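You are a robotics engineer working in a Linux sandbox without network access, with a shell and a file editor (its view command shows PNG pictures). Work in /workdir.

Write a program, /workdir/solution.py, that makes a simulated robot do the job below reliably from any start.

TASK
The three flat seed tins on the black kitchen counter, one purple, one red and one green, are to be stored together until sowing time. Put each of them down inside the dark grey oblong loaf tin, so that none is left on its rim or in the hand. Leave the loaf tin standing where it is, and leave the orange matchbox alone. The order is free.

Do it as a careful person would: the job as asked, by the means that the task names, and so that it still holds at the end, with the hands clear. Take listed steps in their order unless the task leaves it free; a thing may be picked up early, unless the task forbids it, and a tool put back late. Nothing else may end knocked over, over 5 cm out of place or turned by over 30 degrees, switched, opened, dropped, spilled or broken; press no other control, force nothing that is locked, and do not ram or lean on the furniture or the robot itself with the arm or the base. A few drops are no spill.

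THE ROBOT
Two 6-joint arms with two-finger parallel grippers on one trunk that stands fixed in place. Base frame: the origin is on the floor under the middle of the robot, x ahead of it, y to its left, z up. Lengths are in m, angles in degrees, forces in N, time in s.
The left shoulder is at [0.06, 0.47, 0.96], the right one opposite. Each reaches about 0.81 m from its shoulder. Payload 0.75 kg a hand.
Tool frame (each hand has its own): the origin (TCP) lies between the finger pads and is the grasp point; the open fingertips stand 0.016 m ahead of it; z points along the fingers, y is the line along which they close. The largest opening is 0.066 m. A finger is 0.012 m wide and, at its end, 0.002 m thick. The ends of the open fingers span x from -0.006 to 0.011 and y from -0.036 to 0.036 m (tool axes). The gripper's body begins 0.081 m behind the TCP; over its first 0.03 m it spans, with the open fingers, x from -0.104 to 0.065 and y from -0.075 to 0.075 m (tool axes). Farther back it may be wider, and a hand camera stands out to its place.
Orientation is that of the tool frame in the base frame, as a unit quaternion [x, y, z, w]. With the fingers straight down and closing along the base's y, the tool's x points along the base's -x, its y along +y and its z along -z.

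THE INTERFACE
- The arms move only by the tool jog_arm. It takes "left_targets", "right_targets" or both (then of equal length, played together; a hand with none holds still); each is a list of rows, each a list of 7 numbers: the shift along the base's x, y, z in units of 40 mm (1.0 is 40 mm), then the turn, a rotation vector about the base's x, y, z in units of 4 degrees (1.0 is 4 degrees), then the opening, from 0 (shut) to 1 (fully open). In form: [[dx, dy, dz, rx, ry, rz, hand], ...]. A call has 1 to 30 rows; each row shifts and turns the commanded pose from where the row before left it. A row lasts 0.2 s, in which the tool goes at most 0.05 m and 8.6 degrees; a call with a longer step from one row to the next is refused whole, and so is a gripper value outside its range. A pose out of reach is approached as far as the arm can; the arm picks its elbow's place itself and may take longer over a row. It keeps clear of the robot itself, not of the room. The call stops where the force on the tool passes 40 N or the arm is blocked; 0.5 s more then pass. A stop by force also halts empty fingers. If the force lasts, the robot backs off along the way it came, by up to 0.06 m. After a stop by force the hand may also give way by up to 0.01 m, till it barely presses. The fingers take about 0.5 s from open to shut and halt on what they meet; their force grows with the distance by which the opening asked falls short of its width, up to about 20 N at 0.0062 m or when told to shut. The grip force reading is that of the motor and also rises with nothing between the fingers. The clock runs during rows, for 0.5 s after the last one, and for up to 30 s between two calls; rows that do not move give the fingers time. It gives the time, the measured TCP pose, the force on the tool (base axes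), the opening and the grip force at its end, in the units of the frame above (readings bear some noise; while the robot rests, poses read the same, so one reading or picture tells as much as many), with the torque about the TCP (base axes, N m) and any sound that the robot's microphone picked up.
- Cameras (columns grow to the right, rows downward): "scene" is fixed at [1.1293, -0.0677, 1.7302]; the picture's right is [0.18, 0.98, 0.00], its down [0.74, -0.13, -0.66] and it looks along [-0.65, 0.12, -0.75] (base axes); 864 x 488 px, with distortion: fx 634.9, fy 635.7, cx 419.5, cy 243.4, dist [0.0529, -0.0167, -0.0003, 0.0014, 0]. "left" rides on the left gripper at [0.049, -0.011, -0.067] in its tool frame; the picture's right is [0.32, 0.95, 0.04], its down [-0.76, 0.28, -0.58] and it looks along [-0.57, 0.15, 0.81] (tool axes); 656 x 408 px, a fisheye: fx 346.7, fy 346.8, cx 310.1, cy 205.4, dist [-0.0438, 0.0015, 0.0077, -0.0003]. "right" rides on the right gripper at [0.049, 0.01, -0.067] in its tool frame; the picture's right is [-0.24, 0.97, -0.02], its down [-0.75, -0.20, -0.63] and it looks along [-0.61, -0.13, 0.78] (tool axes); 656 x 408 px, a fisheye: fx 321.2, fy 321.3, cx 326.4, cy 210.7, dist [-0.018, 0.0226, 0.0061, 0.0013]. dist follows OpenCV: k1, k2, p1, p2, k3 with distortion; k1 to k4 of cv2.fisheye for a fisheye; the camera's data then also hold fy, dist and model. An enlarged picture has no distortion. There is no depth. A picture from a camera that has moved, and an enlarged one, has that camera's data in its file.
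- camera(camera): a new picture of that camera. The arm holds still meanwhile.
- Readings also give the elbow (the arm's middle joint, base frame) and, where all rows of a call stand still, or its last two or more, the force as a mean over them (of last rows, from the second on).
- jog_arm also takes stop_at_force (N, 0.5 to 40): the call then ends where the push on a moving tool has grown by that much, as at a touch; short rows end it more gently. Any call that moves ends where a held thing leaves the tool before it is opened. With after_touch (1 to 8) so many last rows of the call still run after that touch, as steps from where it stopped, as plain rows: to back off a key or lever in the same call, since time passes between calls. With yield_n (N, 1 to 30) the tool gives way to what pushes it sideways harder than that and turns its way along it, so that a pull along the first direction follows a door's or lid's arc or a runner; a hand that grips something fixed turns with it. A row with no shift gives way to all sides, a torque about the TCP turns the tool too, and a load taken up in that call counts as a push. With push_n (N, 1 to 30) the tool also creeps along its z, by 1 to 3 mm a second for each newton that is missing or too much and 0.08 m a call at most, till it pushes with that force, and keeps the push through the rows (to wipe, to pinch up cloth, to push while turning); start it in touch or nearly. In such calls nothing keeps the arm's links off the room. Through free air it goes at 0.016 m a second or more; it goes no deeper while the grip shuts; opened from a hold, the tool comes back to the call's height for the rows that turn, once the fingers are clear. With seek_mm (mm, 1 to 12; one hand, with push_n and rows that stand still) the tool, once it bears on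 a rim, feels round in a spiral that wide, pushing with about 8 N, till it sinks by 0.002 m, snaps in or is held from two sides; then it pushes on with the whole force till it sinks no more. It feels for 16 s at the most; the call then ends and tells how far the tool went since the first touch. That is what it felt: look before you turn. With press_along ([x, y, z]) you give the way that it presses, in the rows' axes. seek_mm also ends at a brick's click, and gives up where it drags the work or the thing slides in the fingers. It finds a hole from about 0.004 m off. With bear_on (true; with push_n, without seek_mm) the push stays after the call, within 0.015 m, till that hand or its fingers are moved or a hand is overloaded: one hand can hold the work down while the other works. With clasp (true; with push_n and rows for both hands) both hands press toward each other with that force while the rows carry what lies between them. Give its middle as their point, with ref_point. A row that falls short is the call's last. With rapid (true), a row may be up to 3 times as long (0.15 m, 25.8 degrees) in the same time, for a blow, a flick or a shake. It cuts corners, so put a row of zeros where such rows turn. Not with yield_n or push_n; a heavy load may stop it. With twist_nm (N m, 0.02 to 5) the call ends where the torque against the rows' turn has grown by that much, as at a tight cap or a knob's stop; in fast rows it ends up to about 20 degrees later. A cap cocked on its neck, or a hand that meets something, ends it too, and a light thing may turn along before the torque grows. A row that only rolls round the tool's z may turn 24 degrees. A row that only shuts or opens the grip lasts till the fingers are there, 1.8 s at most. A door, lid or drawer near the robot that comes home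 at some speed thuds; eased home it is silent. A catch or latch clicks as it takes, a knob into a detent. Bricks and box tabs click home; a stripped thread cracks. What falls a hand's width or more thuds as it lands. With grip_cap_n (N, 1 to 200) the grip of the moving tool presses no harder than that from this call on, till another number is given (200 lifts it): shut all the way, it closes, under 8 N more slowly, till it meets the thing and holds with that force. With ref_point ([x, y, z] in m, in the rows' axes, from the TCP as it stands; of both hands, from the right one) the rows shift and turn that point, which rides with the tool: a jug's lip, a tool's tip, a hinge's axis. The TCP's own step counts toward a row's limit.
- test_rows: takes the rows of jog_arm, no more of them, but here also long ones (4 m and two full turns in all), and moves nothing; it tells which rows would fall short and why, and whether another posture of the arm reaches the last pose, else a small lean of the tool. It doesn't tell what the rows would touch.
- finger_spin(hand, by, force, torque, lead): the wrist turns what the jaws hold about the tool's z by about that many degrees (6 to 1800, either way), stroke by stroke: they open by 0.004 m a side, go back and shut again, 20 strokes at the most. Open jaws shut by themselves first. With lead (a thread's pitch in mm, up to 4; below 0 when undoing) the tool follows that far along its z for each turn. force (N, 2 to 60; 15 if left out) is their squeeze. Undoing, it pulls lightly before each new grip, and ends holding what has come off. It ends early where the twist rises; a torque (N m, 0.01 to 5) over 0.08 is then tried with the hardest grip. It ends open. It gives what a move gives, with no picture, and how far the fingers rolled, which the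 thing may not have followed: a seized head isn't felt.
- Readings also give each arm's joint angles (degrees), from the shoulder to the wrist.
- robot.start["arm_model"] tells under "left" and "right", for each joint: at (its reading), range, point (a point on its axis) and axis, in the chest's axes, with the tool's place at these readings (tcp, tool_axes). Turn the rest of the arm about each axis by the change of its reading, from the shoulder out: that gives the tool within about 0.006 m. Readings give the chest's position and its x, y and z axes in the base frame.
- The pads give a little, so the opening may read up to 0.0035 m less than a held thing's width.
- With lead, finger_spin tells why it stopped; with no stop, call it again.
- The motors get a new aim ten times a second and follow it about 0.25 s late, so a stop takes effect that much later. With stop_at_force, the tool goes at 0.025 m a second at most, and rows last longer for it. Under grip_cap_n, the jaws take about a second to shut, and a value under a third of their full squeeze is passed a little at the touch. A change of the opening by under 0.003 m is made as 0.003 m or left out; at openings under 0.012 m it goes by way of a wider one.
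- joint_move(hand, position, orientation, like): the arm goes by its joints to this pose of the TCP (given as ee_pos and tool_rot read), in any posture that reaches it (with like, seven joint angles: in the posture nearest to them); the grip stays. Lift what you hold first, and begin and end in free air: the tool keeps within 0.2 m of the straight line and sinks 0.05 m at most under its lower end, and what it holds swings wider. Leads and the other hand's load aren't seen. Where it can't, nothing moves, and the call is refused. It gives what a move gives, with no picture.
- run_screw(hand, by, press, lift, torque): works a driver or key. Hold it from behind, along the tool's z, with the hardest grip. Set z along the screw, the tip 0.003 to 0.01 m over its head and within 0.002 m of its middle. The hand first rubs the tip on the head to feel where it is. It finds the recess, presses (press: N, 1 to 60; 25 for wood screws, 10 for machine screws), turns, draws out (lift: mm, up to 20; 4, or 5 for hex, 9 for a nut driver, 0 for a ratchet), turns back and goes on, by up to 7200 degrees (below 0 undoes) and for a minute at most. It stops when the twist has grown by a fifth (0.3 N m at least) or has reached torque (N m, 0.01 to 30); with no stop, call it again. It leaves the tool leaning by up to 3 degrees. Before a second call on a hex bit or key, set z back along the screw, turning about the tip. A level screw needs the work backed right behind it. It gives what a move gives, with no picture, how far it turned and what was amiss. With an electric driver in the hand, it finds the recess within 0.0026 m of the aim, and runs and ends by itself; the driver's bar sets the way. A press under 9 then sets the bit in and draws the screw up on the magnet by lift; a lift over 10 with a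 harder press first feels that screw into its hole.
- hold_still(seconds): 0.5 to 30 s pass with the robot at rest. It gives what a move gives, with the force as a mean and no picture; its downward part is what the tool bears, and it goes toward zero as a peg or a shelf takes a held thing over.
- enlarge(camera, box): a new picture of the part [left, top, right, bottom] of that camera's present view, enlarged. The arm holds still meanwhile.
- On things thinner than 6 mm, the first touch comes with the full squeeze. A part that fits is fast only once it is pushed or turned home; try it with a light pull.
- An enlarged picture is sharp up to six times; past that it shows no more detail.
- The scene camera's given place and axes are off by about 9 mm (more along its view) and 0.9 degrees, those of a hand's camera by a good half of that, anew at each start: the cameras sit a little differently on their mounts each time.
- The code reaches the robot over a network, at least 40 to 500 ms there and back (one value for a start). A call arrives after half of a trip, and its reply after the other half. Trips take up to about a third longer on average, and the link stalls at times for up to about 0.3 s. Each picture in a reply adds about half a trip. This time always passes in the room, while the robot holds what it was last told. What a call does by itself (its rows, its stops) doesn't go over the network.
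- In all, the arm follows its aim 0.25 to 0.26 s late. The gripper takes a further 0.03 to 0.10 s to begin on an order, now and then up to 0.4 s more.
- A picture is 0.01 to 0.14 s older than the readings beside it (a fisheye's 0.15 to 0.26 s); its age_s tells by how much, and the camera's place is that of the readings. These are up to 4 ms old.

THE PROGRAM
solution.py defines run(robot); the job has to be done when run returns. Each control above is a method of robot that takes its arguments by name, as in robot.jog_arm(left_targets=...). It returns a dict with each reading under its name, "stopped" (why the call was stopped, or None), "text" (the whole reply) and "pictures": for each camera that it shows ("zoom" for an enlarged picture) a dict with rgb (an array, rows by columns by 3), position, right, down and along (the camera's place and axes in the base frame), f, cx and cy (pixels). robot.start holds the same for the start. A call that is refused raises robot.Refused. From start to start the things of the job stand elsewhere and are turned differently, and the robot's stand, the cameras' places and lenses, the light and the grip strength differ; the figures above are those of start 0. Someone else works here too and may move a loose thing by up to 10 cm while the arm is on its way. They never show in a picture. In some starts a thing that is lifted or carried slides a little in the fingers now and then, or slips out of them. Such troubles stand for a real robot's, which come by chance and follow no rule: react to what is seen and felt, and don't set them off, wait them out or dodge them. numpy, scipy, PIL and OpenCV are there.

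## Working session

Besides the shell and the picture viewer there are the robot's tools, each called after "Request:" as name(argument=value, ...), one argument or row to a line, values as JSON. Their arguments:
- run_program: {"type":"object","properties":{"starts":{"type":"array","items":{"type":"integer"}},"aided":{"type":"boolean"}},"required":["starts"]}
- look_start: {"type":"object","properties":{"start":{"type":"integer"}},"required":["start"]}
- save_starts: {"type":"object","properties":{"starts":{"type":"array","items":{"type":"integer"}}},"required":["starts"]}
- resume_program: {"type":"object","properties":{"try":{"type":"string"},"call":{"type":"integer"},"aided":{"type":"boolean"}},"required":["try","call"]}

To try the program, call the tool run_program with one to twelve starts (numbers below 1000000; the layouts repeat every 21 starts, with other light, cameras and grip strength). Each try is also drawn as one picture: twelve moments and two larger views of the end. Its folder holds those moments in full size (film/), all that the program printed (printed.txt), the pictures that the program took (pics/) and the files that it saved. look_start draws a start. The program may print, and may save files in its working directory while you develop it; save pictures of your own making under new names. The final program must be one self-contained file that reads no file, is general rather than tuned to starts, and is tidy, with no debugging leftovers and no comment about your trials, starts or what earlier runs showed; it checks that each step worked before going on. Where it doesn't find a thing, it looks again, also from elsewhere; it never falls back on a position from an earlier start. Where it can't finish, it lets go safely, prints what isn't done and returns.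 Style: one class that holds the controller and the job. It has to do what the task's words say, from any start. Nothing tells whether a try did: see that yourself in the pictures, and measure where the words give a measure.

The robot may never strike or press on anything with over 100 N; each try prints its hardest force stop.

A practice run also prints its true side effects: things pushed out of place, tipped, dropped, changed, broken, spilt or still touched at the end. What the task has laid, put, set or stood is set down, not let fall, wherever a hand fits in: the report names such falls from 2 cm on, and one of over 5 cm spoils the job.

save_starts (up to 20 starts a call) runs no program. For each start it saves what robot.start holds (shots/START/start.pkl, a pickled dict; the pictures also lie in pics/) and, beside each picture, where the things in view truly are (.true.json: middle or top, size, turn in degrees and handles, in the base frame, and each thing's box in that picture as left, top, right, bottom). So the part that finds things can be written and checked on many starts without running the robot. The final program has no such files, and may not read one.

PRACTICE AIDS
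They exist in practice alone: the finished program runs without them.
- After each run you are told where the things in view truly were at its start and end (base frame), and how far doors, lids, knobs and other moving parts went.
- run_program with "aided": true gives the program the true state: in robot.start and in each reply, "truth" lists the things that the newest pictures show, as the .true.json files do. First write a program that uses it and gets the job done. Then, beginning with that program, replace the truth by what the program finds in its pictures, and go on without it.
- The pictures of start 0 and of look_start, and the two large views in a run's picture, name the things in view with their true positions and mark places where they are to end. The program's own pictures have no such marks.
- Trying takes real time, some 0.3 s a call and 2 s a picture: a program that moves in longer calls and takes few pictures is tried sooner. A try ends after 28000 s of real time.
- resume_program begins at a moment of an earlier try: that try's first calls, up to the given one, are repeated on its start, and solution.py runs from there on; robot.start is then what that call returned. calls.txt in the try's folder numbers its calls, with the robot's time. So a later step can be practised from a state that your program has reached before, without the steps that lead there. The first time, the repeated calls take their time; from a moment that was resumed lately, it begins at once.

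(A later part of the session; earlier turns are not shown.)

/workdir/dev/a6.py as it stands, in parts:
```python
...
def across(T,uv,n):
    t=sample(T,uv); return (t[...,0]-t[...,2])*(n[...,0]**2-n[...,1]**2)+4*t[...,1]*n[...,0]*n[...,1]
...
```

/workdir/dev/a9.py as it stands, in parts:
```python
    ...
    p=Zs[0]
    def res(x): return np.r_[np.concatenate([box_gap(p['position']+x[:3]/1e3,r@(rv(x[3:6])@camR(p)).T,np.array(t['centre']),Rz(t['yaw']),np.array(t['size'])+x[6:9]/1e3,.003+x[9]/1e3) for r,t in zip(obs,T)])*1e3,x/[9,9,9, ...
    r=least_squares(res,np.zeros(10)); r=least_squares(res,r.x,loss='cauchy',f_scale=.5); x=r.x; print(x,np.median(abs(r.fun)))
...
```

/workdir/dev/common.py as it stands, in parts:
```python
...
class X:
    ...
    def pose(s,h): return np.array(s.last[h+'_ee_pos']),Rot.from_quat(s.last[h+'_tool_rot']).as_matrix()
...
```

View /workdir/pics/a.png

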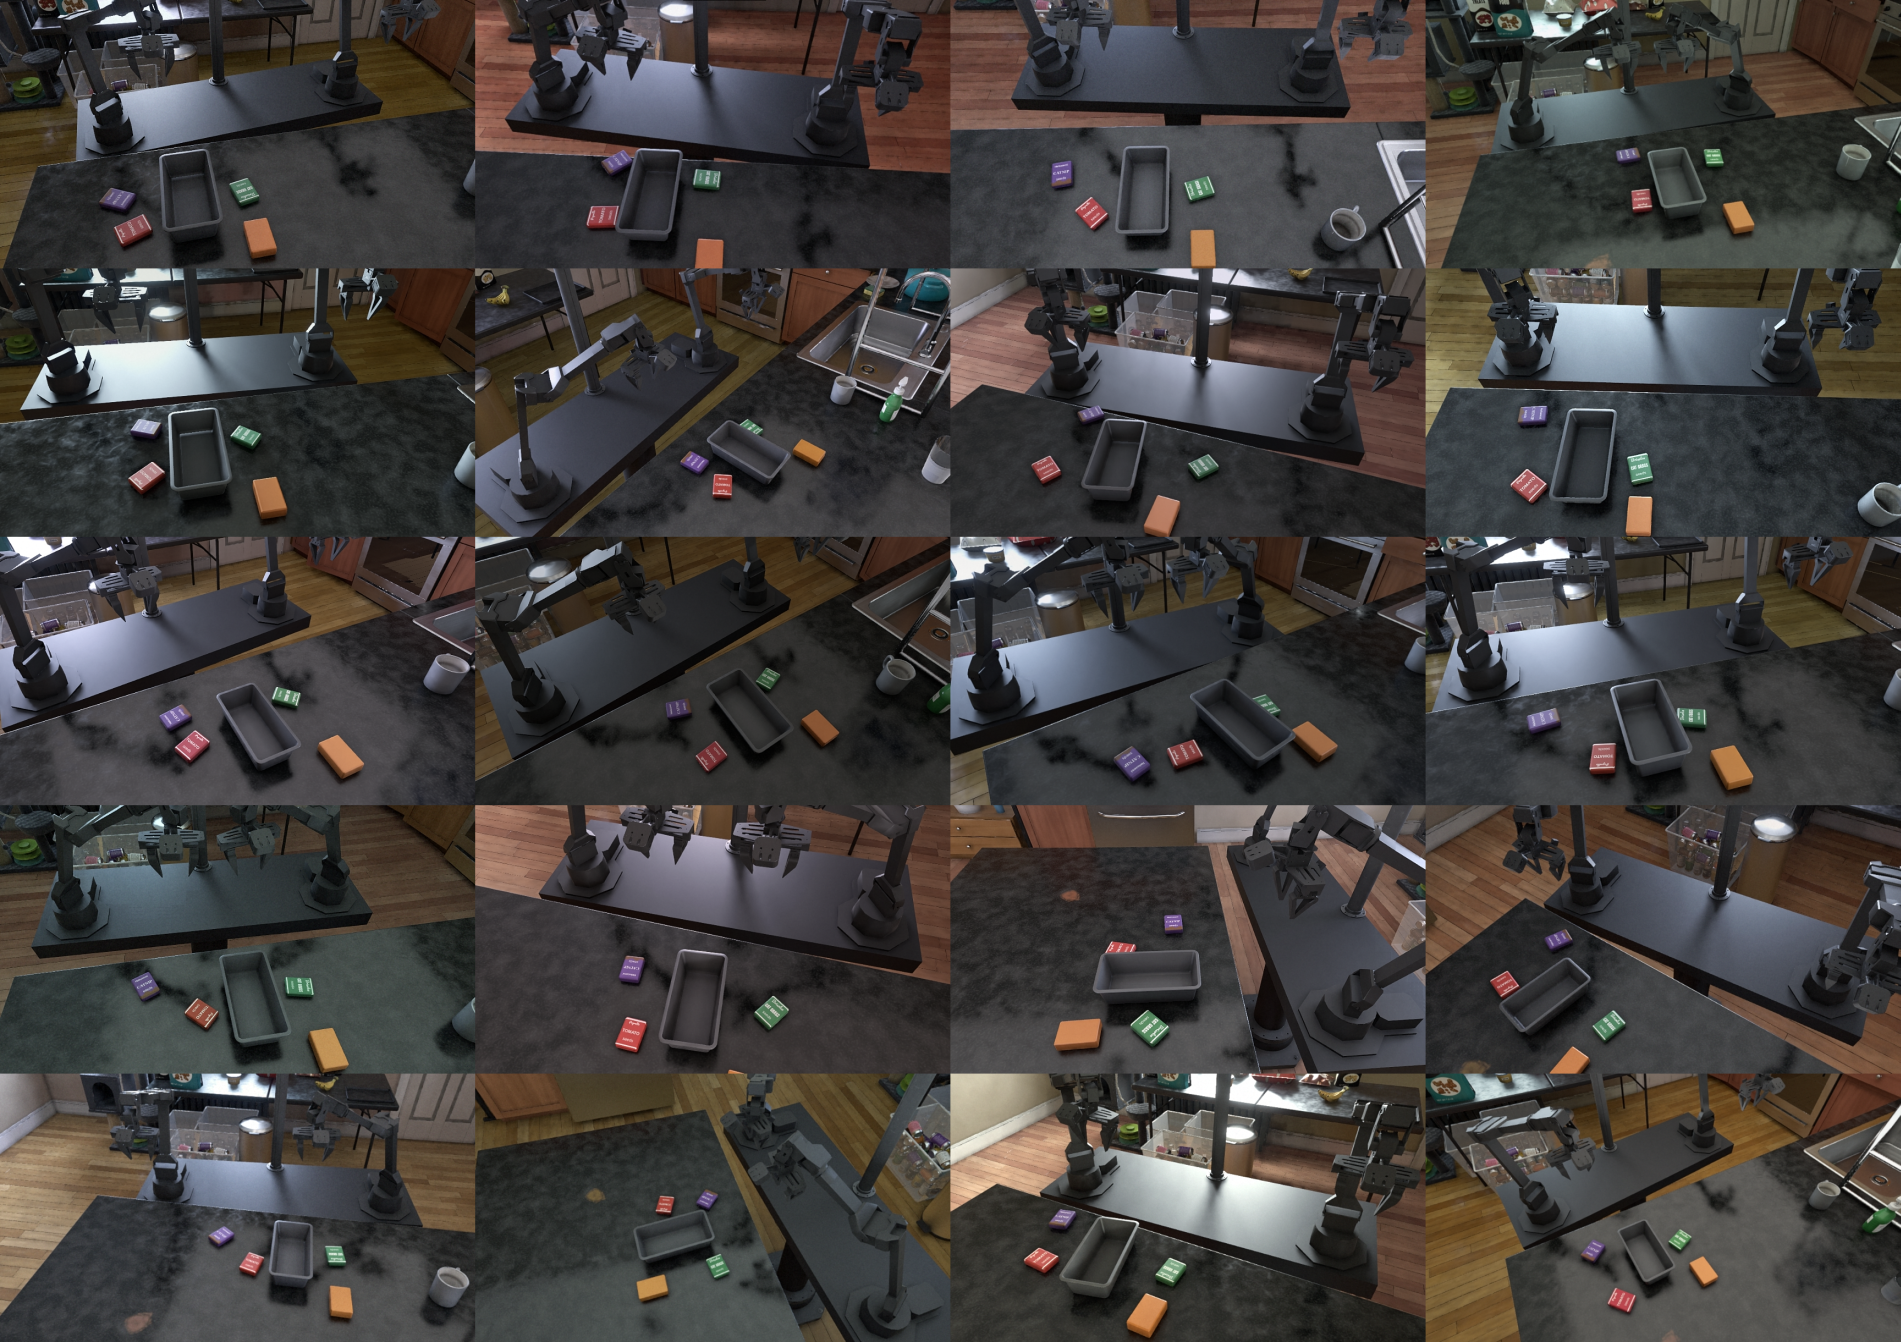

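```bash
mkdir -p /workdir/src && cd /workdir && cat > src/p1_geometry.py <<'E'
"""Put the purple, red and green seed tins down inside the loaf tin.

The arms' readings and the cameras' given places are too rough for fingers that
open only a few millimetres wider than a tin. So one Gaussian belief holds their
errors together with the places and sizes of the things, and every picture refines
it. Grips and set-downs are searched over a height map of that belief.
Lengths are in m and angles in radians; poses are 4 x 4 matrices, and most functions
also take whole stacks of them.
"""
from types import SimpleNamespace

import cv2
import numpy as np
from numpy.linalg import inv, norm
from scipy import ndimage
from scipy.spatial import ConvexHull
from scipy.spatial.transform import Rotation

MM, DEG = 0.001, np.pi / 180
UP = np.array([0.0, 0.0, 1.0])

# The arms. Joints: waist, upper arm from the vertical, elbow bend, three at the wrist.
HANDS = ("left", "right")
SHOULDER = {"left": np.array([0.06, 0.47, 0.96]), "right": np.array([0.06, -0.47, 0.96])}
UPPER_ARM, FOREARM, WRIST_TO_TCP, WRIST_REACH = 0.30585, 0.3, 0.19974, 0.601
PARKED = np.array([0.24, 0.0, 0.2])
JOINT_STOPS = np.array([[-170, -90, 10, -173, 4, -173], [170, 80.5, 163, 173, 125, 173]]) * DEG
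JOINT_COMFORT = np.array([[-120, -60, 18, -110, 18, -160], [120, 77, 150, 110, 119, 160]]) * DEG
JOINT_MIDDLE = np.array([0.0, 0.6, 0.7, 0.0, 1.6, 0.0])
JOINT_FRICTION = np.array([0.24, 1.12, 0.6, 0.3, 0.28, 0.38]) * DEG

# The gripper. A finger's sections: z, least x, most x, inner y, outer y (beyond half the gap).
FULL_GAP = 0.066
FINGER = np.array([[16, 0.24, 10.15, -0.37, 1.48], [-30, -15.97, 19.2, 4.1, 21.65],
                   [-35, -19, 27, 4.5, 26], [-46, -26, 33, 6, 27], [-68, -26, 33, 7, 27]]) * MM
PINCH = np.array([5.0, 0.0, 10.0]) * MM
PITCHES = np.array([-38, -28, -15, 0, 15, 28, 40]) * DEG

# The things. Hues: middle and tolerance in degrees.
TINS = ("purple", "red", "green")
HUES = {"purple": (263, 32), "red": (-2, 17), "green": (138, 36), "orange": (29, 14)}
TIN_EDGE = 5.5 * MM
RIM_RADIUS, RIM_CORNER, WALL_INSET, LOAF_FLOOR = 4.2 * MM, 16 * MM, 18 * MM, 4.3 * MM

# What is estimated, each with its mean and standard deviation before anything is seen.
# A size is given as width, length over width, height; a tin's pose as x, y, z and
# turns about z, x and y in the frame of whatever holds it.
UNKNOWNS = {
    "scene": (np.zeros(6), [10 * MM] * 3 + [0.7 * DEG] * 3),
    "counter": ([0.91], [12 * MM]),
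    "tin size": ([0.055, 1.364, 0.018], [3 * MM, 0.015, 0.8 * MM]),
    "loaf size": ([0.13, 1.923, 0.07], [7 * MM, 0.015, 3 * MM]),
    "loaf": ([0.5, 0.0, 0.0], [0.3, 0.3, 1.0]),
    **{name: (np.zeros(6), np.ones(6)) for name in TINS},
    **{(hand, part): prior for hand in HANDS for part, prior in {
        "zeros": (np.zeros(6), np.array([1.5, 1.0, 1.0, 3.5, 2.5, 4.0]) * DEG),
        "gains": (np.full(6, -0.008), np.full(6, 0.012)),
        "base": (np.zeros(3), np.full(3, 7 * MM)),
        "tool": (np.array([-1.3, 0.0, -1.5]) * MM, np.full(3, 2 * MM)),
        "play": (np.zeros(6), np.array([1.2 * MM] * 3 + [0.35 * DEG] * 3)),
        "mount": (np.zeros(6), [4.5 * MM] * 3 + [0.35 * DEG] * 3)}.items()},
}
SLOT = {name: slice(end - len(mean), end) for (name, (mean, _)), end in
        zip(UNKNOWNS.items(), np.cumsum([len(mean) for mean, _ in UNKNOWNS.values()]))}


# ---------------------------------------------------------------- geometry

def unit(vectors):
    return vectors / np.maximum(norm(vectors, axis=-1, keepdims=True), 1e-12)


def shift(by):
    result = np.tile(np.eye(4), np.shape(by)[:-1] + (1, 1))
    result[..., :3, 3] = by
    return result


def turn(axis, angle):
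    """The pose that turns about the axis "x", "y" or "z"."""
    i, j = {"x": (1, 2), "y": (2, 0), "z": (0, 1)}[axis]
    result = np.tile(np.eye(4), np.shape(angle) + (1, 1))
    result[..., i, i] = result[..., j, j] = np.cos(angle)
    result[..., j, i], result[..., i, j] = np.sin(angle), -np.sin(angle)
    return result


def make_pose(axes, place):
    result = shift(place)
    result[..., :3, :3] = axes
    return result


def nudge(six):
    """The pose of a shift and a rotation vector."""
    return make_pose(Rotation.from_rotvec(six[..., 3:]).as_matrix(), six[..., :3])


def origin(pose):
    return pose[..., :3, 3]


def transform(pose, points):
    return points @ pose[..., :3, :3].swapaxes(-1, -2) + pose[..., None, :3, 3]


def turn_between(first, second):
    return Rotation.from_matrix(second[:3, :3] @ first[:3, :3].T).as_rotvec()


def lattice(low, high, counts):
    return np.stack(np.meshgrid(*map(np.linspace, low, high, counts)), -1).reshape(-1, 3)


def outside_rim(points, size):
    """How far points (in the loaf tin's frame) lie outside the middle line of its rim."""
    beyond = abs(points[..., :2]) - (size[:2] / 2 - RIM_RADIUS - RIM_CORNER)
    return norm(np.maximum(beyond, 0), axis=-1) + np.minimum(beyond.max(-1), 0) - RIM_CORNER


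def rim_line(size):
    """Points all round the middle line of the rim, in the loaf tin's frame."""
    quarter = ([(1, t, 1, 0) for t in np.linspace(0.04, 0.96, 13)]
               + [(1, 1, np.cos(a), np.sin(a)) for a in np.array([15, 45, 75]) * DEG]
               + [(t, 1, 0, 1) for t in np.linspace(0.92, 0.08, 7)])
    half = np.r_[quarter, np.array(quarter[::-1]) * [-1, 1, -1, 1]]
    ring = np.r_[half, -half]
    flat = ring[:, :2] * (size[..., None, :2] / 2 - RIM_RADIUS - RIM_CORNER) + ring[:, 2:] * RIM_CORNER
    return np.concatenate([flat, np.zeros_like(flat[..., :1]) + size[..., None, 2:] - RIM_RADIUS], -1)


def miss_distance(eye, rays, size):
    """By how much rays from the pose eye (in a tin's frame) miss the tin; negative if they hit."""
    edges = np.array([[1, 0, 0], [0, 1, 0], [0, 0, 1], [1, 1, 0], [1, -1, 0],
                      [1, 0, 1], [1, 0, -1], [0, 1, 1], [0, 1, -1]], float)
    normals = unit(np.cross((rays @ eye[..., :3, :3].swapaxes(-1, -2))[..., None, :], edges))
    reach = abs(normals) @ (size / 2 - TIN_EDGE)[..., None, :, None]
    return (abs(normals @ origin(eye)[..., None, :, None]) - reach).max((-1, -2)) - TIN_EDGE


def box_top(pose, size, ground):
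    """The height of a box's upper side over the points ground (z = 0); 0 beside it."""
    local, upward = transform(inv(pose), ground), pose[2, :3] + 1e-9
    middle, half = -local / upward, size / 2 / abs(upward)
    top, bottom = (middle + half).min(-1), (middle - half).max(-1)
    return np.where(top > bottom, top, 0)


def finger_corners(gap):
    """The corners of the fingers' sections in the tool frame, by finger, section and corner."""
    one = np.stack([FINGER[:, [x, y, 0]] for x, y in ((2, 4), (2, 3), (1, 3), (1, 4))], 1)
    one = one + [0, gap / 2, 0]
    return np.stack([one, one * [1, -1, 1]])


def gripper_points(gap, lens):
    """Points that cover the fingers, their rail, the bracket and the camera at lens."""
    corners = finger_corners(gap)
    parts = [np.linspace(corners[:, k], corners[:, k + 1], count, endpoint=False).reshape(-1, 3)
             for k, count in enumerate((11, 1, 2, 4))]
    parts.append(lattice([-0.02, -0.075, -0.068], [0.03, 0.075, -0.068], (2, 15, 1)))
    parts.append(lattice([-0.104, -0.024, -0.09], [-0.08, 0.024, -0.083], (3, 4, 1)))
    parts.append(lens + lattice([-0.006, -0.012, -0.012], [0.018, 0.012, 0.004], (2, 3, 2)))
    return np.concatenate(parts)


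def tin_points(size):
    half = size / 2 - [1 * MM, 1 * MM, 0]
    return lattice(-half, half, (4, 6, 2))


def forward(hand, joints):
    """The tool's pose at these joint angles."""
    waist, shoulder, elbow, roll, bend, spin = np.moveaxis(joints, -1, 0)
    return (shift(SHOULDER[hand]) @ turn("z", waist) @ turn("y", shoulder) @ shift(UPPER_ARM * UP)
            @ turn("y", elbow) @ shift(FOREARM * UP)
            @ turn("z", roll) @ turn("y", bend) @ turn("z", spin) @ shift(WRIST_TO_TCP * UP))


def inverse(hand, tool):
    """The joint angles for a tool pose; the elbow's bend is negative beyond reach."""
    x, y, z = np.moveaxis(origin(tool) - WRIST_TO_TCP * tool[..., :3, 2] - SHOULDER[hand], -1, 0)
    cosine = (x * x + y * y + z * z - UPPER_ARM ** 2 - FOREARM ** 2) / (2 * UPPER_ARM * FOREARM)
    waist, elbow = np.arctan2(y, x), np.arccos(np.clip(cosine, -1, 1))
    shoulder = (np.arctan2(np.hypot(x, y), z)
                - np.arctan2(FOREARM * np.sin(elbow), UPPER_ARM + FOREARM * np.cos(elbow)))
    wrist = turn("y", -shoulder - elbow) @ turn("z", -waist) @ tool
    return np.stack([waist, shoulder, elbow - 2 * np.maximum(cosine - 1, 0),
                     np.arctan2(wrist[..., 1, 2], wrist[..., 0, 2]),
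                     np.arccos(np.clip(wrist[..., 2, 2], -1, 1)),
                     np.arctan2(wrist[..., 2, 1], -wrist[..., 2, 0])], -1)


def lean_to_reach(hand, tool):
    """The pose leant about its TCP just so far that the wrist is within reach."""
    out, along = origin(tool) - SHOULDER[hand], tool[..., :3, 2]
    far = norm(out, axis=-1, keepdims=True)
    allowed = (far ** 2 + WRIST_TO_TCP ** 2 - WRIST_REACH ** 2) / (2 * far * WRIST_TO_TCP)
    present = (along * out).sum(-1, keepdims=True) / far
    excess = np.maximum(np.arccos(np.clip(present, -1, 1)) - np.arccos(np.clip(allowed, -1, 1)), 0)
    lean = Rotation.from_rotvec(unit(np.cross(along, out)) * excess).as_matrix()
    return make_pose(lean @ tool[..., :3, :3], origin(tool))


def sag(joints):
    """How far the commands have to lead the joints to bear the arm's weight."""
    upper, fore = np.sin(joints[1]), np.sin(joints[1] + joints[2])
    return np.array([0, -1.3 * upper - 0.6 * fore, -0.35, 0, 0, 0]) * DEG


# ---------------------------------------------------------------- searching and estimating

def search(cost, low, high, count=4000):
    """The cheapest row of numbers between low and high, and its cost, by breeding random rows."""
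    random = np.random.default_rng(0)
    low, high = np.array(low, float), np.array(high, float)
    pool = random.uniform(low, high, (count, len(low)))
    costs = cost(pool)
    for generation, parents in enumerate((80, 60, 40, 25, 15, 10, 5, 3)):
        best = np.argsort(costs)[:parents]
        young = pool[random.choice(best, count // 4)]
        young = np.clip(random.normal(young, (high - low) * 0.08 * 0.64 ** generation), low, high)
        pool, costs = np.r_[pool[best], young], np.r_[costs[best], cost(young)]
    return pool[costs.argmin()], costs.min()


def restarted(belief, name, mean, deviation):
    """The belief with one unknown begun anew."""
    result, slot = SimpleNamespace(mean=belief.mean.copy(), cov=belief.cov.copy()), SLOT[name]
    result.mean[slot], result.cov[slot], result.cov[:, slot] = mean, 0, 0
    result.cov[slot, slot] = np.diag(np.square(deviation))
    return result


def loosened(belief, name, deviation, keep=1.0):
    """The belief after one unknown has faded to the share keep and drifted by chance."""
    scale, slot = np.ones(len(belief.mean)), SLOT[name]
    scale[slot] = keep
    result = SimpleNamespace(mean=belief.mean * scale, cov=belief.cov * np.outer(scale, scale))
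    result.cov[slot, slot] += np.diag(np.square(deviation))
    return result


def updated(belief, residuals):
    """The belief after a measurement with outliers, with what is left of the residuals (misses)
    and how unlikely the change was (surprise). residuals(states) are in standard deviations."""
    root, count = np.linalg.cholesky(belief.cov), len(belief.mean)
    change, probes, scale = np.zeros(count), np.r_[np.zeros((1, count)), 1e-4 * root.T], None
    for _ in range(25):
        values = residuals(belief.mean + root @ change + probes)
        misses, slopes = values[0], (values[1:] - values[0]) / 1e-4
        scale = max(0.5, np.percentile(abs(misses), 80) if scale is None else 0.55 * scale)
        weighted = slopes / (1 + (misses / scale) ** 2) / max(1.0, scale) ** 2
        information = np.eye(count) + weighted @ slopes.T
        step = np.linalg.solve(information, -change - weighted @ misses)
        change += step
        if scale == 0.5 and step @ information @ step < 0.02:
            break
    mean, cov = belief.mean + root @ change, root @ np.linalg.solve(information, root.T)
    return SimpleNamespace(mean=mean, cov=(cov + cov.T) / 2, misses=residuals(mean),
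                           surprise=change @ change)


E
cat > src/p2_vision.py <<'E'
# ---------------------------------------------------------------- pictures

def given_pose(picture):
    return make_pose(np.c_[picture["right"], picture["down"], picture["along"]], picture["position"])


def project(picture, points):
    """The pixels of points in the camera's frame."""
    x, y, z = np.moveaxis(points, -1, 0)
    k = picture.get("dist")
    if picture.get("model") == "fisheye":
        radius = np.maximum(np.hypot(x, y), 1e-9)
        angle = np.minimum(np.arctan2(radius, z), 1.6)
        scale = angle * np.polyval([*k[::-1], 1], angle ** 2) / radius
        x, y = x * scale, y * scale
    else:
        x, y = x / np.maximum(z, 1e-3), y / np.maximum(z, 1e-3)
        if k is not None:
            r2 = np.minimum(x * x + y * y, 1.5)
            scale = np.polyval([k[4], k[1], k[0], 1], r2)
            x, y = (x * scale + 2 * k[2] * x * y + k[3] * (r2 + 2 * x * x),
                    y * scale + 2 * k[3] * x * y + k[2] * (r2 + 2 * y * y))
    return np.stack([picture["f"] * x + picture["cx"],
                     picture.get("fy", picture["f"]) * y + picture["cy"]], -1)


def rays_of(picture, pixels):
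    """The unit rays of pixels in the camera's frame."""
    flat = (pixels - [picture["cx"], picture["cy"]]) / picture["f"]
    for _ in range(8):
        radius = norm(flat, axis=1, keepdims=True)
        if picture.get("model") == "fisheye":
            rays = np.c_[flat * np.sinc(radius / np.pi), np.cos(radius)]
        else:
            rays = np.c_[flat, np.ones(len(flat))]
        flat = flat + (pixels - project(picture, rays)) / picture["f"]
    return unit(rays)


def on_level(eye, rays, height):
    """Where rays from the pose eye meet a level plane."""
    rays = rays @ eye[:3, :3].T
    return origin(eye) + rays * (height - eye[2, 3]) / np.minimum(rays[:, 2:], -0.02)


def sample(image, pixels):
    pixels = np.clip(pixels, -9, 9999).astype(np.float32)
    values = cv2.remap(image, pixels.reshape(-1, pixels.shape[-2], 2), None, cv2.INTER_LINEAR,
                       borderMode=cv2.BORDER_REPLICATE)
    return values.reshape(pixels.shape[:-1] + image.shape[2:])


def paint_hull(image, pixels, value=1):
    corners = np.round(np.clip(pixels.reshape(-1, 2), -9999, 9999)).astype(np.int32)
    cv2.fillConvexPoly(image, cv2.convexHull(corners), value)


def white_balanced(picture):
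    rgb = picture["rgb"].astype(np.float32) / 255
    some = rgb[::4, ::4].reshape(-1, 3)
    top = some.max(1)
    grey = some[(top > 0.06) & (top < 0.9) & (np.ptp(some, axis=1) < 0.3 * top)]
    cast = np.median(grey / grey.mean(1, keepdims=True), 0) if len(grey) else 1
    return cv2.GaussianBlur(rgb / cast, (0, 0), 0.8)


def cleaned(mask, closing):
    mask = cv2.morphologyEx(mask.astype(np.uint8), cv2.MORPH_OPEN, np.ones((2, 2)))
    return cv2.morphologyEx(mask, cv2.MORPH_CLOSE, np.ones((closing, closing)))


def colour_patches(rgb, colour):
    """The convex hulls of the patches of a colour, with the stripes and bands printed on them."""
    hue, saturation, value = cv2.split(cv2.cvtColor(rgb, cv2.COLOR_RGB2HSV))
    middle, tolerance = HUES[colour]
    layers = np.stack([(hue - middle + 180) % 360 - 180, saturation, saturation * value, value])
    core = cleaned((abs(layers[0]) < tolerance) & (layers[1] > 0.17) & (layers[2] > 0.065), 5)
    count, labels, boxes, _ = cv2.connectedComponentsWithStats(core)
    hulls, taken = [], np.zeros(core.shape, np.uint8)
    for label in sorted(range(1, count), key=lambda k: -boxes[k, 4]):
        left, top, width, height, area = boxes[label]
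        if area < 100:
            break
        size = np.sqrt(area)
        pad = int(0.3 * size) + 3
        rows, columns = slice(max(top - pad, 0), top + height + pad), slice(max(left - pad, 0), left + width + pad)
        off_hue, saturation, chroma, value = layers[:, rows, columns]
        patch = labels[rows, columns] == label
        level = np.percentile(chroma[patch], 70)
        away = cv2.distanceTransform((~patch).astype(np.uint8), cv2.DIST_L2, 3) / size
        around = (away > 0.15) & (away < 0.3)
        if level < 0.085 or not around.any() or taken[rows, columns][patch].mean() > 0.5:
            continue
        akin = abs(off_hue) < tolerance + 8
        if colour == "purple":
            akin |= abs(off_hue - 85) < 62
        faintest = max(0.05, (0.36 if colour == "red" else 0.25) * level)
        whole = akin & (away < 0.25) & (chroma > faintest) & (saturation > 0.17)
        pale = value - chroma
        white = np.percentile(pale[away < 0.1], 99.5)
        dull = max(np.percentile(pale[around], 70), np.median(pale[patch]))
        if colour != "purple" and white > dull + 0.15:
            whole |= (pale > (white + dull) / 2) & (away < 0.13)
        parts = cv2.connectedComponents(cleaned(whole, 2 * int(0.05 * size) + 3))[1]
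        votes = np.bincount(parts[patch & (parts > 0)], minlength=1)
        if votes.any():
            pixels = cv2.findNonZero((parts == votes.argmax()).astype(np.uint8))
            hulls.append(cv2.convexHull(pixels)[:, 0] + np.array([columns.start, rows.start], float))
            paint_hull(taken, hulls[-1])
    return hulls


def sharp_outline(rgb, hull, count=72):
    """Points round a hull, each moved onto the outermost colour edge near it."""
    ring = np.r_[hull, hull[:1]]
    arc = np.r_[0, np.cumsum(norm(np.diff(ring, axis=0), axis=1))]
    at = np.linspace(0, arc[-1], count, endpoint=False)
    pixels = np.c_[np.interp(at, arc, ring[:, 0]), np.interp(at, arc, ring[:, 1])]
    along = unit(np.roll(pixels, -1, 0) - np.roll(pixels, 1, 0))
    outward = along[:, ::-1] * [1, -1]
    reach = 3.5 + 0.006 * arc[-1]
    steps = np.arange(-reach, reach, 0.25)
    profile = np.mean([sample(rgb, (pixels + k * along)[:, None] + steps[:, None] * outward[:, None])
                       for k in range(-2, 3)], 0)
    chroma = np.ptp(profile, axis=2)
    edge = 4 * (0.5 * norm(ndimage.gaussian_filter1d(profile, 2, axis=1, order=1), axis=2)
                - ndimage.gaussian_filter1d(chroma, 2, axis=1, order=1))
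    peaks = (edge > np.roll(edge, 1, 1)) & (edge >= np.roll(edge, -1, 1))
    peaks &= edge > np.maximum(0.45 * edge.max(1, keepdims=True), 0.05 * np.percentile(chroma[:, 0], 70))
    peaks[:, :2] = peaks[:, -2:] = False
    return (pixels + steps[::-1][peaks[:, ::-1].argmax(1), None] * outward)[peaks.any(1)]


def edge_field(picture):
    """Each pixel's edge as a vector at twice the gradient's angle, of a length below 1."""
    smooth = cv2.GaussianBlur(picture["rgb"].astype(np.float32), (0, 0), 1.2)
    gx, gy = cv2.Sobel(smooth, -1, 1, 0, scale=1 / 8), cv2.Sobel(smooth, -1, 0, 1, scale=1 / 8)
    steep = np.sqrt((gx * gx + gy * gy).mean(2))
    field = np.stack([(gx * gx - gy * gy).mean(2), (2 * gx * gy).mean(2)], 2)
    return field / (steep * (steep + 3) + 1e-6)[..., None]


def edge_strength(field, pixels, normals):
    x, y = np.moveaxis(normals, -1, 0)
    return (sample(field, pixels) * np.stack([x * x - y * y, 2 * x * y], -1)).sum(-1)


def finger_edges(gap):
    """Points on those edges of the fingers that the hand's camera sees, and their directions."""
    points, directions = [], []
    for tip, root in finger_corners(gap)[:, :2]:
        for a, b, count in ((tip[0], root[0], 14), (tip[1], root[1], 14), (tip[2], root[2], 14),
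                            (tip[1], tip[2], 6)):
            points.append(a + np.linspace(0.1, 0.85, count)[:, None] * (b - a))
            directions.append(np.tile(unit(b - a), (count, 1)))
    return np.concatenate(points), np.concatenate(directions)


def find_rim(view, eye, height, size):
    """The place (x, y, turn), width and score of the brightest oblong ring on a level plane."""
    cell, half = 2.5 * MM, 280
    middle = np.array([0.5, 0.0, height])
    ground = lattice([-half * cell] * 2 + [0], [half * cell] * 2 + [0], (2 * half + 1,) * 2 + (1,))
    ground = ground.reshape(2 * half + 1, -1, 3) + middle
    plan = sample(view.shade, project(view.picture, transform(inv(eye), ground)))
    plan = cv2.GaussianBlur(plan, (0, 0), 0.7)
    in_front = (abs(ground[..., 0] - 0.55) < 0.3).astype(np.float32)
    best = (None, None, -np.inf)
    for angle in np.arange(0, 180, 2.5):
        warp = cv2.getRotationMatrix2D((half, half), angle, 1)
        turned = cv2.warpAffine(plan, warp, plan.shape, borderMode=cv2.BORDER_REPLICATE)
        lines = []
        for axis, length in ((1, size[1]), (0, size[0])):
            rises = [np.tanh((turned - np.roll(turned, k, axis)) / 0.15) for k in (-3, 3)]
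            ridge = 0.5 * np.minimum(*rises) + 0.25 * sum(rises)
            lines.append(ndimage.uniform_filter1d(ridge, int(0.75 * length / cell) | 1, 1 - axis))
        allowed = cv2.warpAffine(in_front, warp, plan.shape)
        for scale in np.arange(0.88, 1.13, 0.03):
            cells = np.round((scale * size[:2] / 2 - RIM_RADIUS) / cell).astype(int)
            sides = [np.roll(lines[k], way * cells[k], 1 - k) for k in (0, 1) for way in (-1, 1)]
            score = (sum(sides) / 8 + np.minimum.reduce(sides) / 2) * allowed
            _, top, _, spot = cv2.minMaxLoc(score)
            if top > best[2]:
                place = transform(turn("z", angle * DEG), np.r_[np.subtract(spot, half) * cell, 0][None])[0]
                best = ([*(place + middle)[:2], angle * DEG], scale * size[0], top)
    return best


def ridge_profiles(view, points, along, across, steps):
    """How much it looks like the rim's bead at each step across from each point (camera frame)."""
    shade = np.mean([sample(view.shade, project(
        view.picture, (points + k * MM * along)[:, None] + steps[:, None] * across[:, None]))
        for k in range(-3, 4)], 0)
    step = steps[1] - steps[0]
    slope = ndimage.gaussian_filter1d(shade, 0.6 * MM / step, axis=1, order=1) * MM / step
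    slope /= abs(slope) + 0.04
    cells = int(round(RIM_RADIUS / step))
    rise, drop = np.roll(slope, cells, 1), -np.roll(slope, -cells, 1)
    ridge = (np.maximum(rise, -0.5 * rise) + np.maximum(drop, -0.5 * drop)) / 2
    ridge[:, :cells] = ridge[:, -cells:] = 0
    return ridge


E
cat > dev/t_rim.py <<'E'
import sys,pickle,json,time
exec(open('src/p1_geometry.py').read()+open('src/p2_vision.py').read())
np.set_printoptions(precision=3,suppress=True)
for i in range(int(sys.argv[1]),int(sys.argv[2])):
    s=pickle.load(open(f'shots/{i}/start.pkl','rb')); p=s['pictures']['scene']
    lf=[t for t in json.load(open(f'shots/{i%21}/pics/000_scene.true.json'))['things'] if t['name']=='loaf tin' and 'centre' in t][0]
    rgb=white_balanced(p); v=SimpleNamespace(picture=p,rgb=rgb,shade=np.log(p['rgb'].mean(2,dtype=np.float32)+8))
    t=time.time(); pl,w,sc=find_rim(v,given_pose(p),.976,np.array([.13,.25,.07]))
    print(i,np.round((np.array(pl[:2])-lf['centre'][:2])*1e3),round((pl[2]/DEG-lf['yaw'])%180-90),round((w-lf['size'][1])*1e3),round(sc,2),round(time.time()-t,1),end=' | ')
E
(python3 dev/t_rim.py 0 50 > /tmp/a.txt & python3 dev/t_rim.py 50 100 > /tmp/b.txt; wait; cat /tmp/a.txt /tmp/b.txt)
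```

```text
0 [11. -9.] 0 -1 0.96 1.0 | 1 [-0. -2.] 1 -1 0.9 1.0 | 2 [-13.  -4.] -1 4 0.89 1.0 | 3 [6. 2.] 0 -1 0.86 1.1 | 4 [7. 1.] 0 -1 0.97 1.0 | 5 [-32.  -2.] 0 -1 0.61 1.0 | 6 [ -1. -23.] -1 -1 0.46 1.0 | 7 [-9. -8.] -2 0 0.97 1.0 | 8 [ -6. -19.] 0 5 1.0 1.0 | 9 [-11.  19.] 0 5 0.59 1.1 | 10 [-7. 10.] -1 0 0.8 1.1 | 11 [ 11. -10.] 0 0 0.61 1.1 | 12 [-5.  1.] 0 1 0.82 1.1 | 13 [-5. -9.] 0 -2 0.61 1.1 | 14 [ 1. -9.] 0 2 0.88 1.2 | 15 [  8. -46.] -2 7 0.71 1.1 | 16 [-10.   2.] 1 1 0.76 1.1 | 17 [-20.  -9.] 0 4 0.87 1.1 | 18 [-19.  -9.] 0 1 0.91 1.1 | 19 [-29. -14.] 0 5 0.88 1.1 | 20 [6. 5.] -2 0 0.74 1.1 | 21 [-13.  -1.] 0 -1 0.63 1.1 | 22 [-15.  22.] -2 7 0.68 1.1 | 23 [ 7. -9.] 2 0 0.75 1.1 | 24 [ 6. -8.] 0 -1 0.93 1.1 | 25 [-11.  13.] -2 -1 0.63 1.0 | 26 [-2. 12.] 0 -1 0.9 1.0 | 27 [-0.  6.] 2 3 0.6 1.0 | 28 [12. 15.] 1 -4 0.78 1.0 | 29 [-21.  -9.] 0 5 0.93 1.0 | 30 [ 10. -21.] 0 1 0.99 1.0 | 31 [-31. -10.] -1 4 0.96 1.0 | 32 [-11.   4.] 0 4 0.95 1.0 | 33 [-10. -16.] 0 1 0.75 1.0 | 34 [0. 4.] -2 2 0.64 1.0 | 35 [-12.  -0.] 0 2 0.78 1.1 | 36 [ -0. -20.] 0 -1 0.95 1.1 | 37 [-9. 13.] -2 1 0.75 1.1 | 38 [-11. -29.] 0 4 0.72 1.1 | 39 [5. 3.] -2 -3 0.72 1.1 | 40 [-31. -29.] 0 5 0.89 1.1 | 41 [-2.  4.] -2 0 0.94 1.1 | 42 [-3. 10.] 0 3 0.93 1.1 | 43 [-32.   4.] -2 3 0.92 1.1 | 44 [-28.  -9.] 2 4 0.96 1.1 | 45 [-11. -17.] 0 3 0.97 1.2 | 46 [ 0. 14.] 0 -1 0.94 1.1 | 47 [ 3. 12.] 0 -1 0.68 1.1 | 48 [-29. -23.] 2 7 0.94 1.1 | 49 [-8.  1.] 1 4 0.93 1.0 | 50 [-3. 19.] 0 1 0.86 1.1 | 51 [-2.  5.] 0 1 0.83 1.0 | 52 [ -1. -19.] 2 -4 0.8 1.0 | 53 [-15.  -7.] 0 4 0.86 1.0 | 54 [17. 23.] 0 1 0.71 1.0 | 55 [-3.  6.] 0 2 0.58 1.0 | 56 [ -3. -15.] 0 2 0.97 1.0 | 57 [-17.   8.] 0 3 0.93 1.0 | 58 [ 11. -23.] -2 -3 0.83 1.0 | 59 [-12.  -1.] -2 4 0.48 1.0 | 60 [-4.  5.] 0 1 0.9 1.0 | 61 [ 31.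 -21.] 0 1 0.5 1.0 | 62 [-5. -6.] 1 0 0.98 1.0 | 63 [-22.  27.] 0 7 0.58 1.0 | 64 [8. 6.] -2 3 0.55 1.0 | 65 [4. 2.] -1 0 0.89 1.0 | 66 [ 7. -5.] 2 -1 0.75 1.0 | 67 [-3. -8.] 0 -1 0.89 1.0 | 68 [-27.  16.] 0 7 0.77 1.1 | 69 [17.  4.] -1 -1 0.98 1.0 | 70 [-12.  15.] -2 4 0.9 1.1 | 71 [22.  6.] 0 -7 0.97 1.0 | 72 [-20.  -1.] 0 5 0.68 1.0 | 73 [3. 7.] -1 0 0.97 1.0 | 74 [-16.   3.] 0 0 0.97 1.1 | 75 [0. 6.] 0 -3 0.97 1.1 | 76 [5. 1.] 0 -2 0.8 1.1 | 77 [-10.   2.] 0 2 0.98 1.1 | 78 [  7. -13.] 0 3 0.81 1.1 | 79 [ 1. 15.] 1 -3 0.88 1.1 | 80 [ 5. 20.] -2 4 0.57 1.1 | 81 [-1. 15.] 0 1 0.95 1.1 | 82 [-18.  -2.] 0 5 0.68 1.0 | 83 [-28.  35.] -2 8 0.91 1.0 | 84 [3. 4.] 2 -1 0.67 1.0 | 85 [-14.   7.] -2 3 0.91 1.1 | 86 [4. 5.] -1 0 0.51 1.0 | 87 [ -5. -14.] 2 -1 0.87 1.1 | 88 [ -1. -11.] 0 -1 0.49 1.1 | 89 [-4.  2.] 0 -1 0.97 1.1 | 90 [-13.   4.] 2 3 0.96 1.1 | 91 [-12.  -5.] 1 0 0.86 1.1 | 92 [ 7. -4.] 0 -3 0.81 1.1 | 93 [-20.   7.] 0 1 0.75 1.1 | 94 [-2.  5.] -1 0 0.89 1.1 | 95 [-10. -32.] 0 0 0.62 1.1 | 96 [12.  4.] 0 -3 0.45 1.2 | 97 [-10.  -2.] 0 6 0.96 1.0 | 98 [-12.  -3.] 0 -2 0.61 1.1 | 99 [-31.  16.] 0 7 0.72 1.0 | 
```

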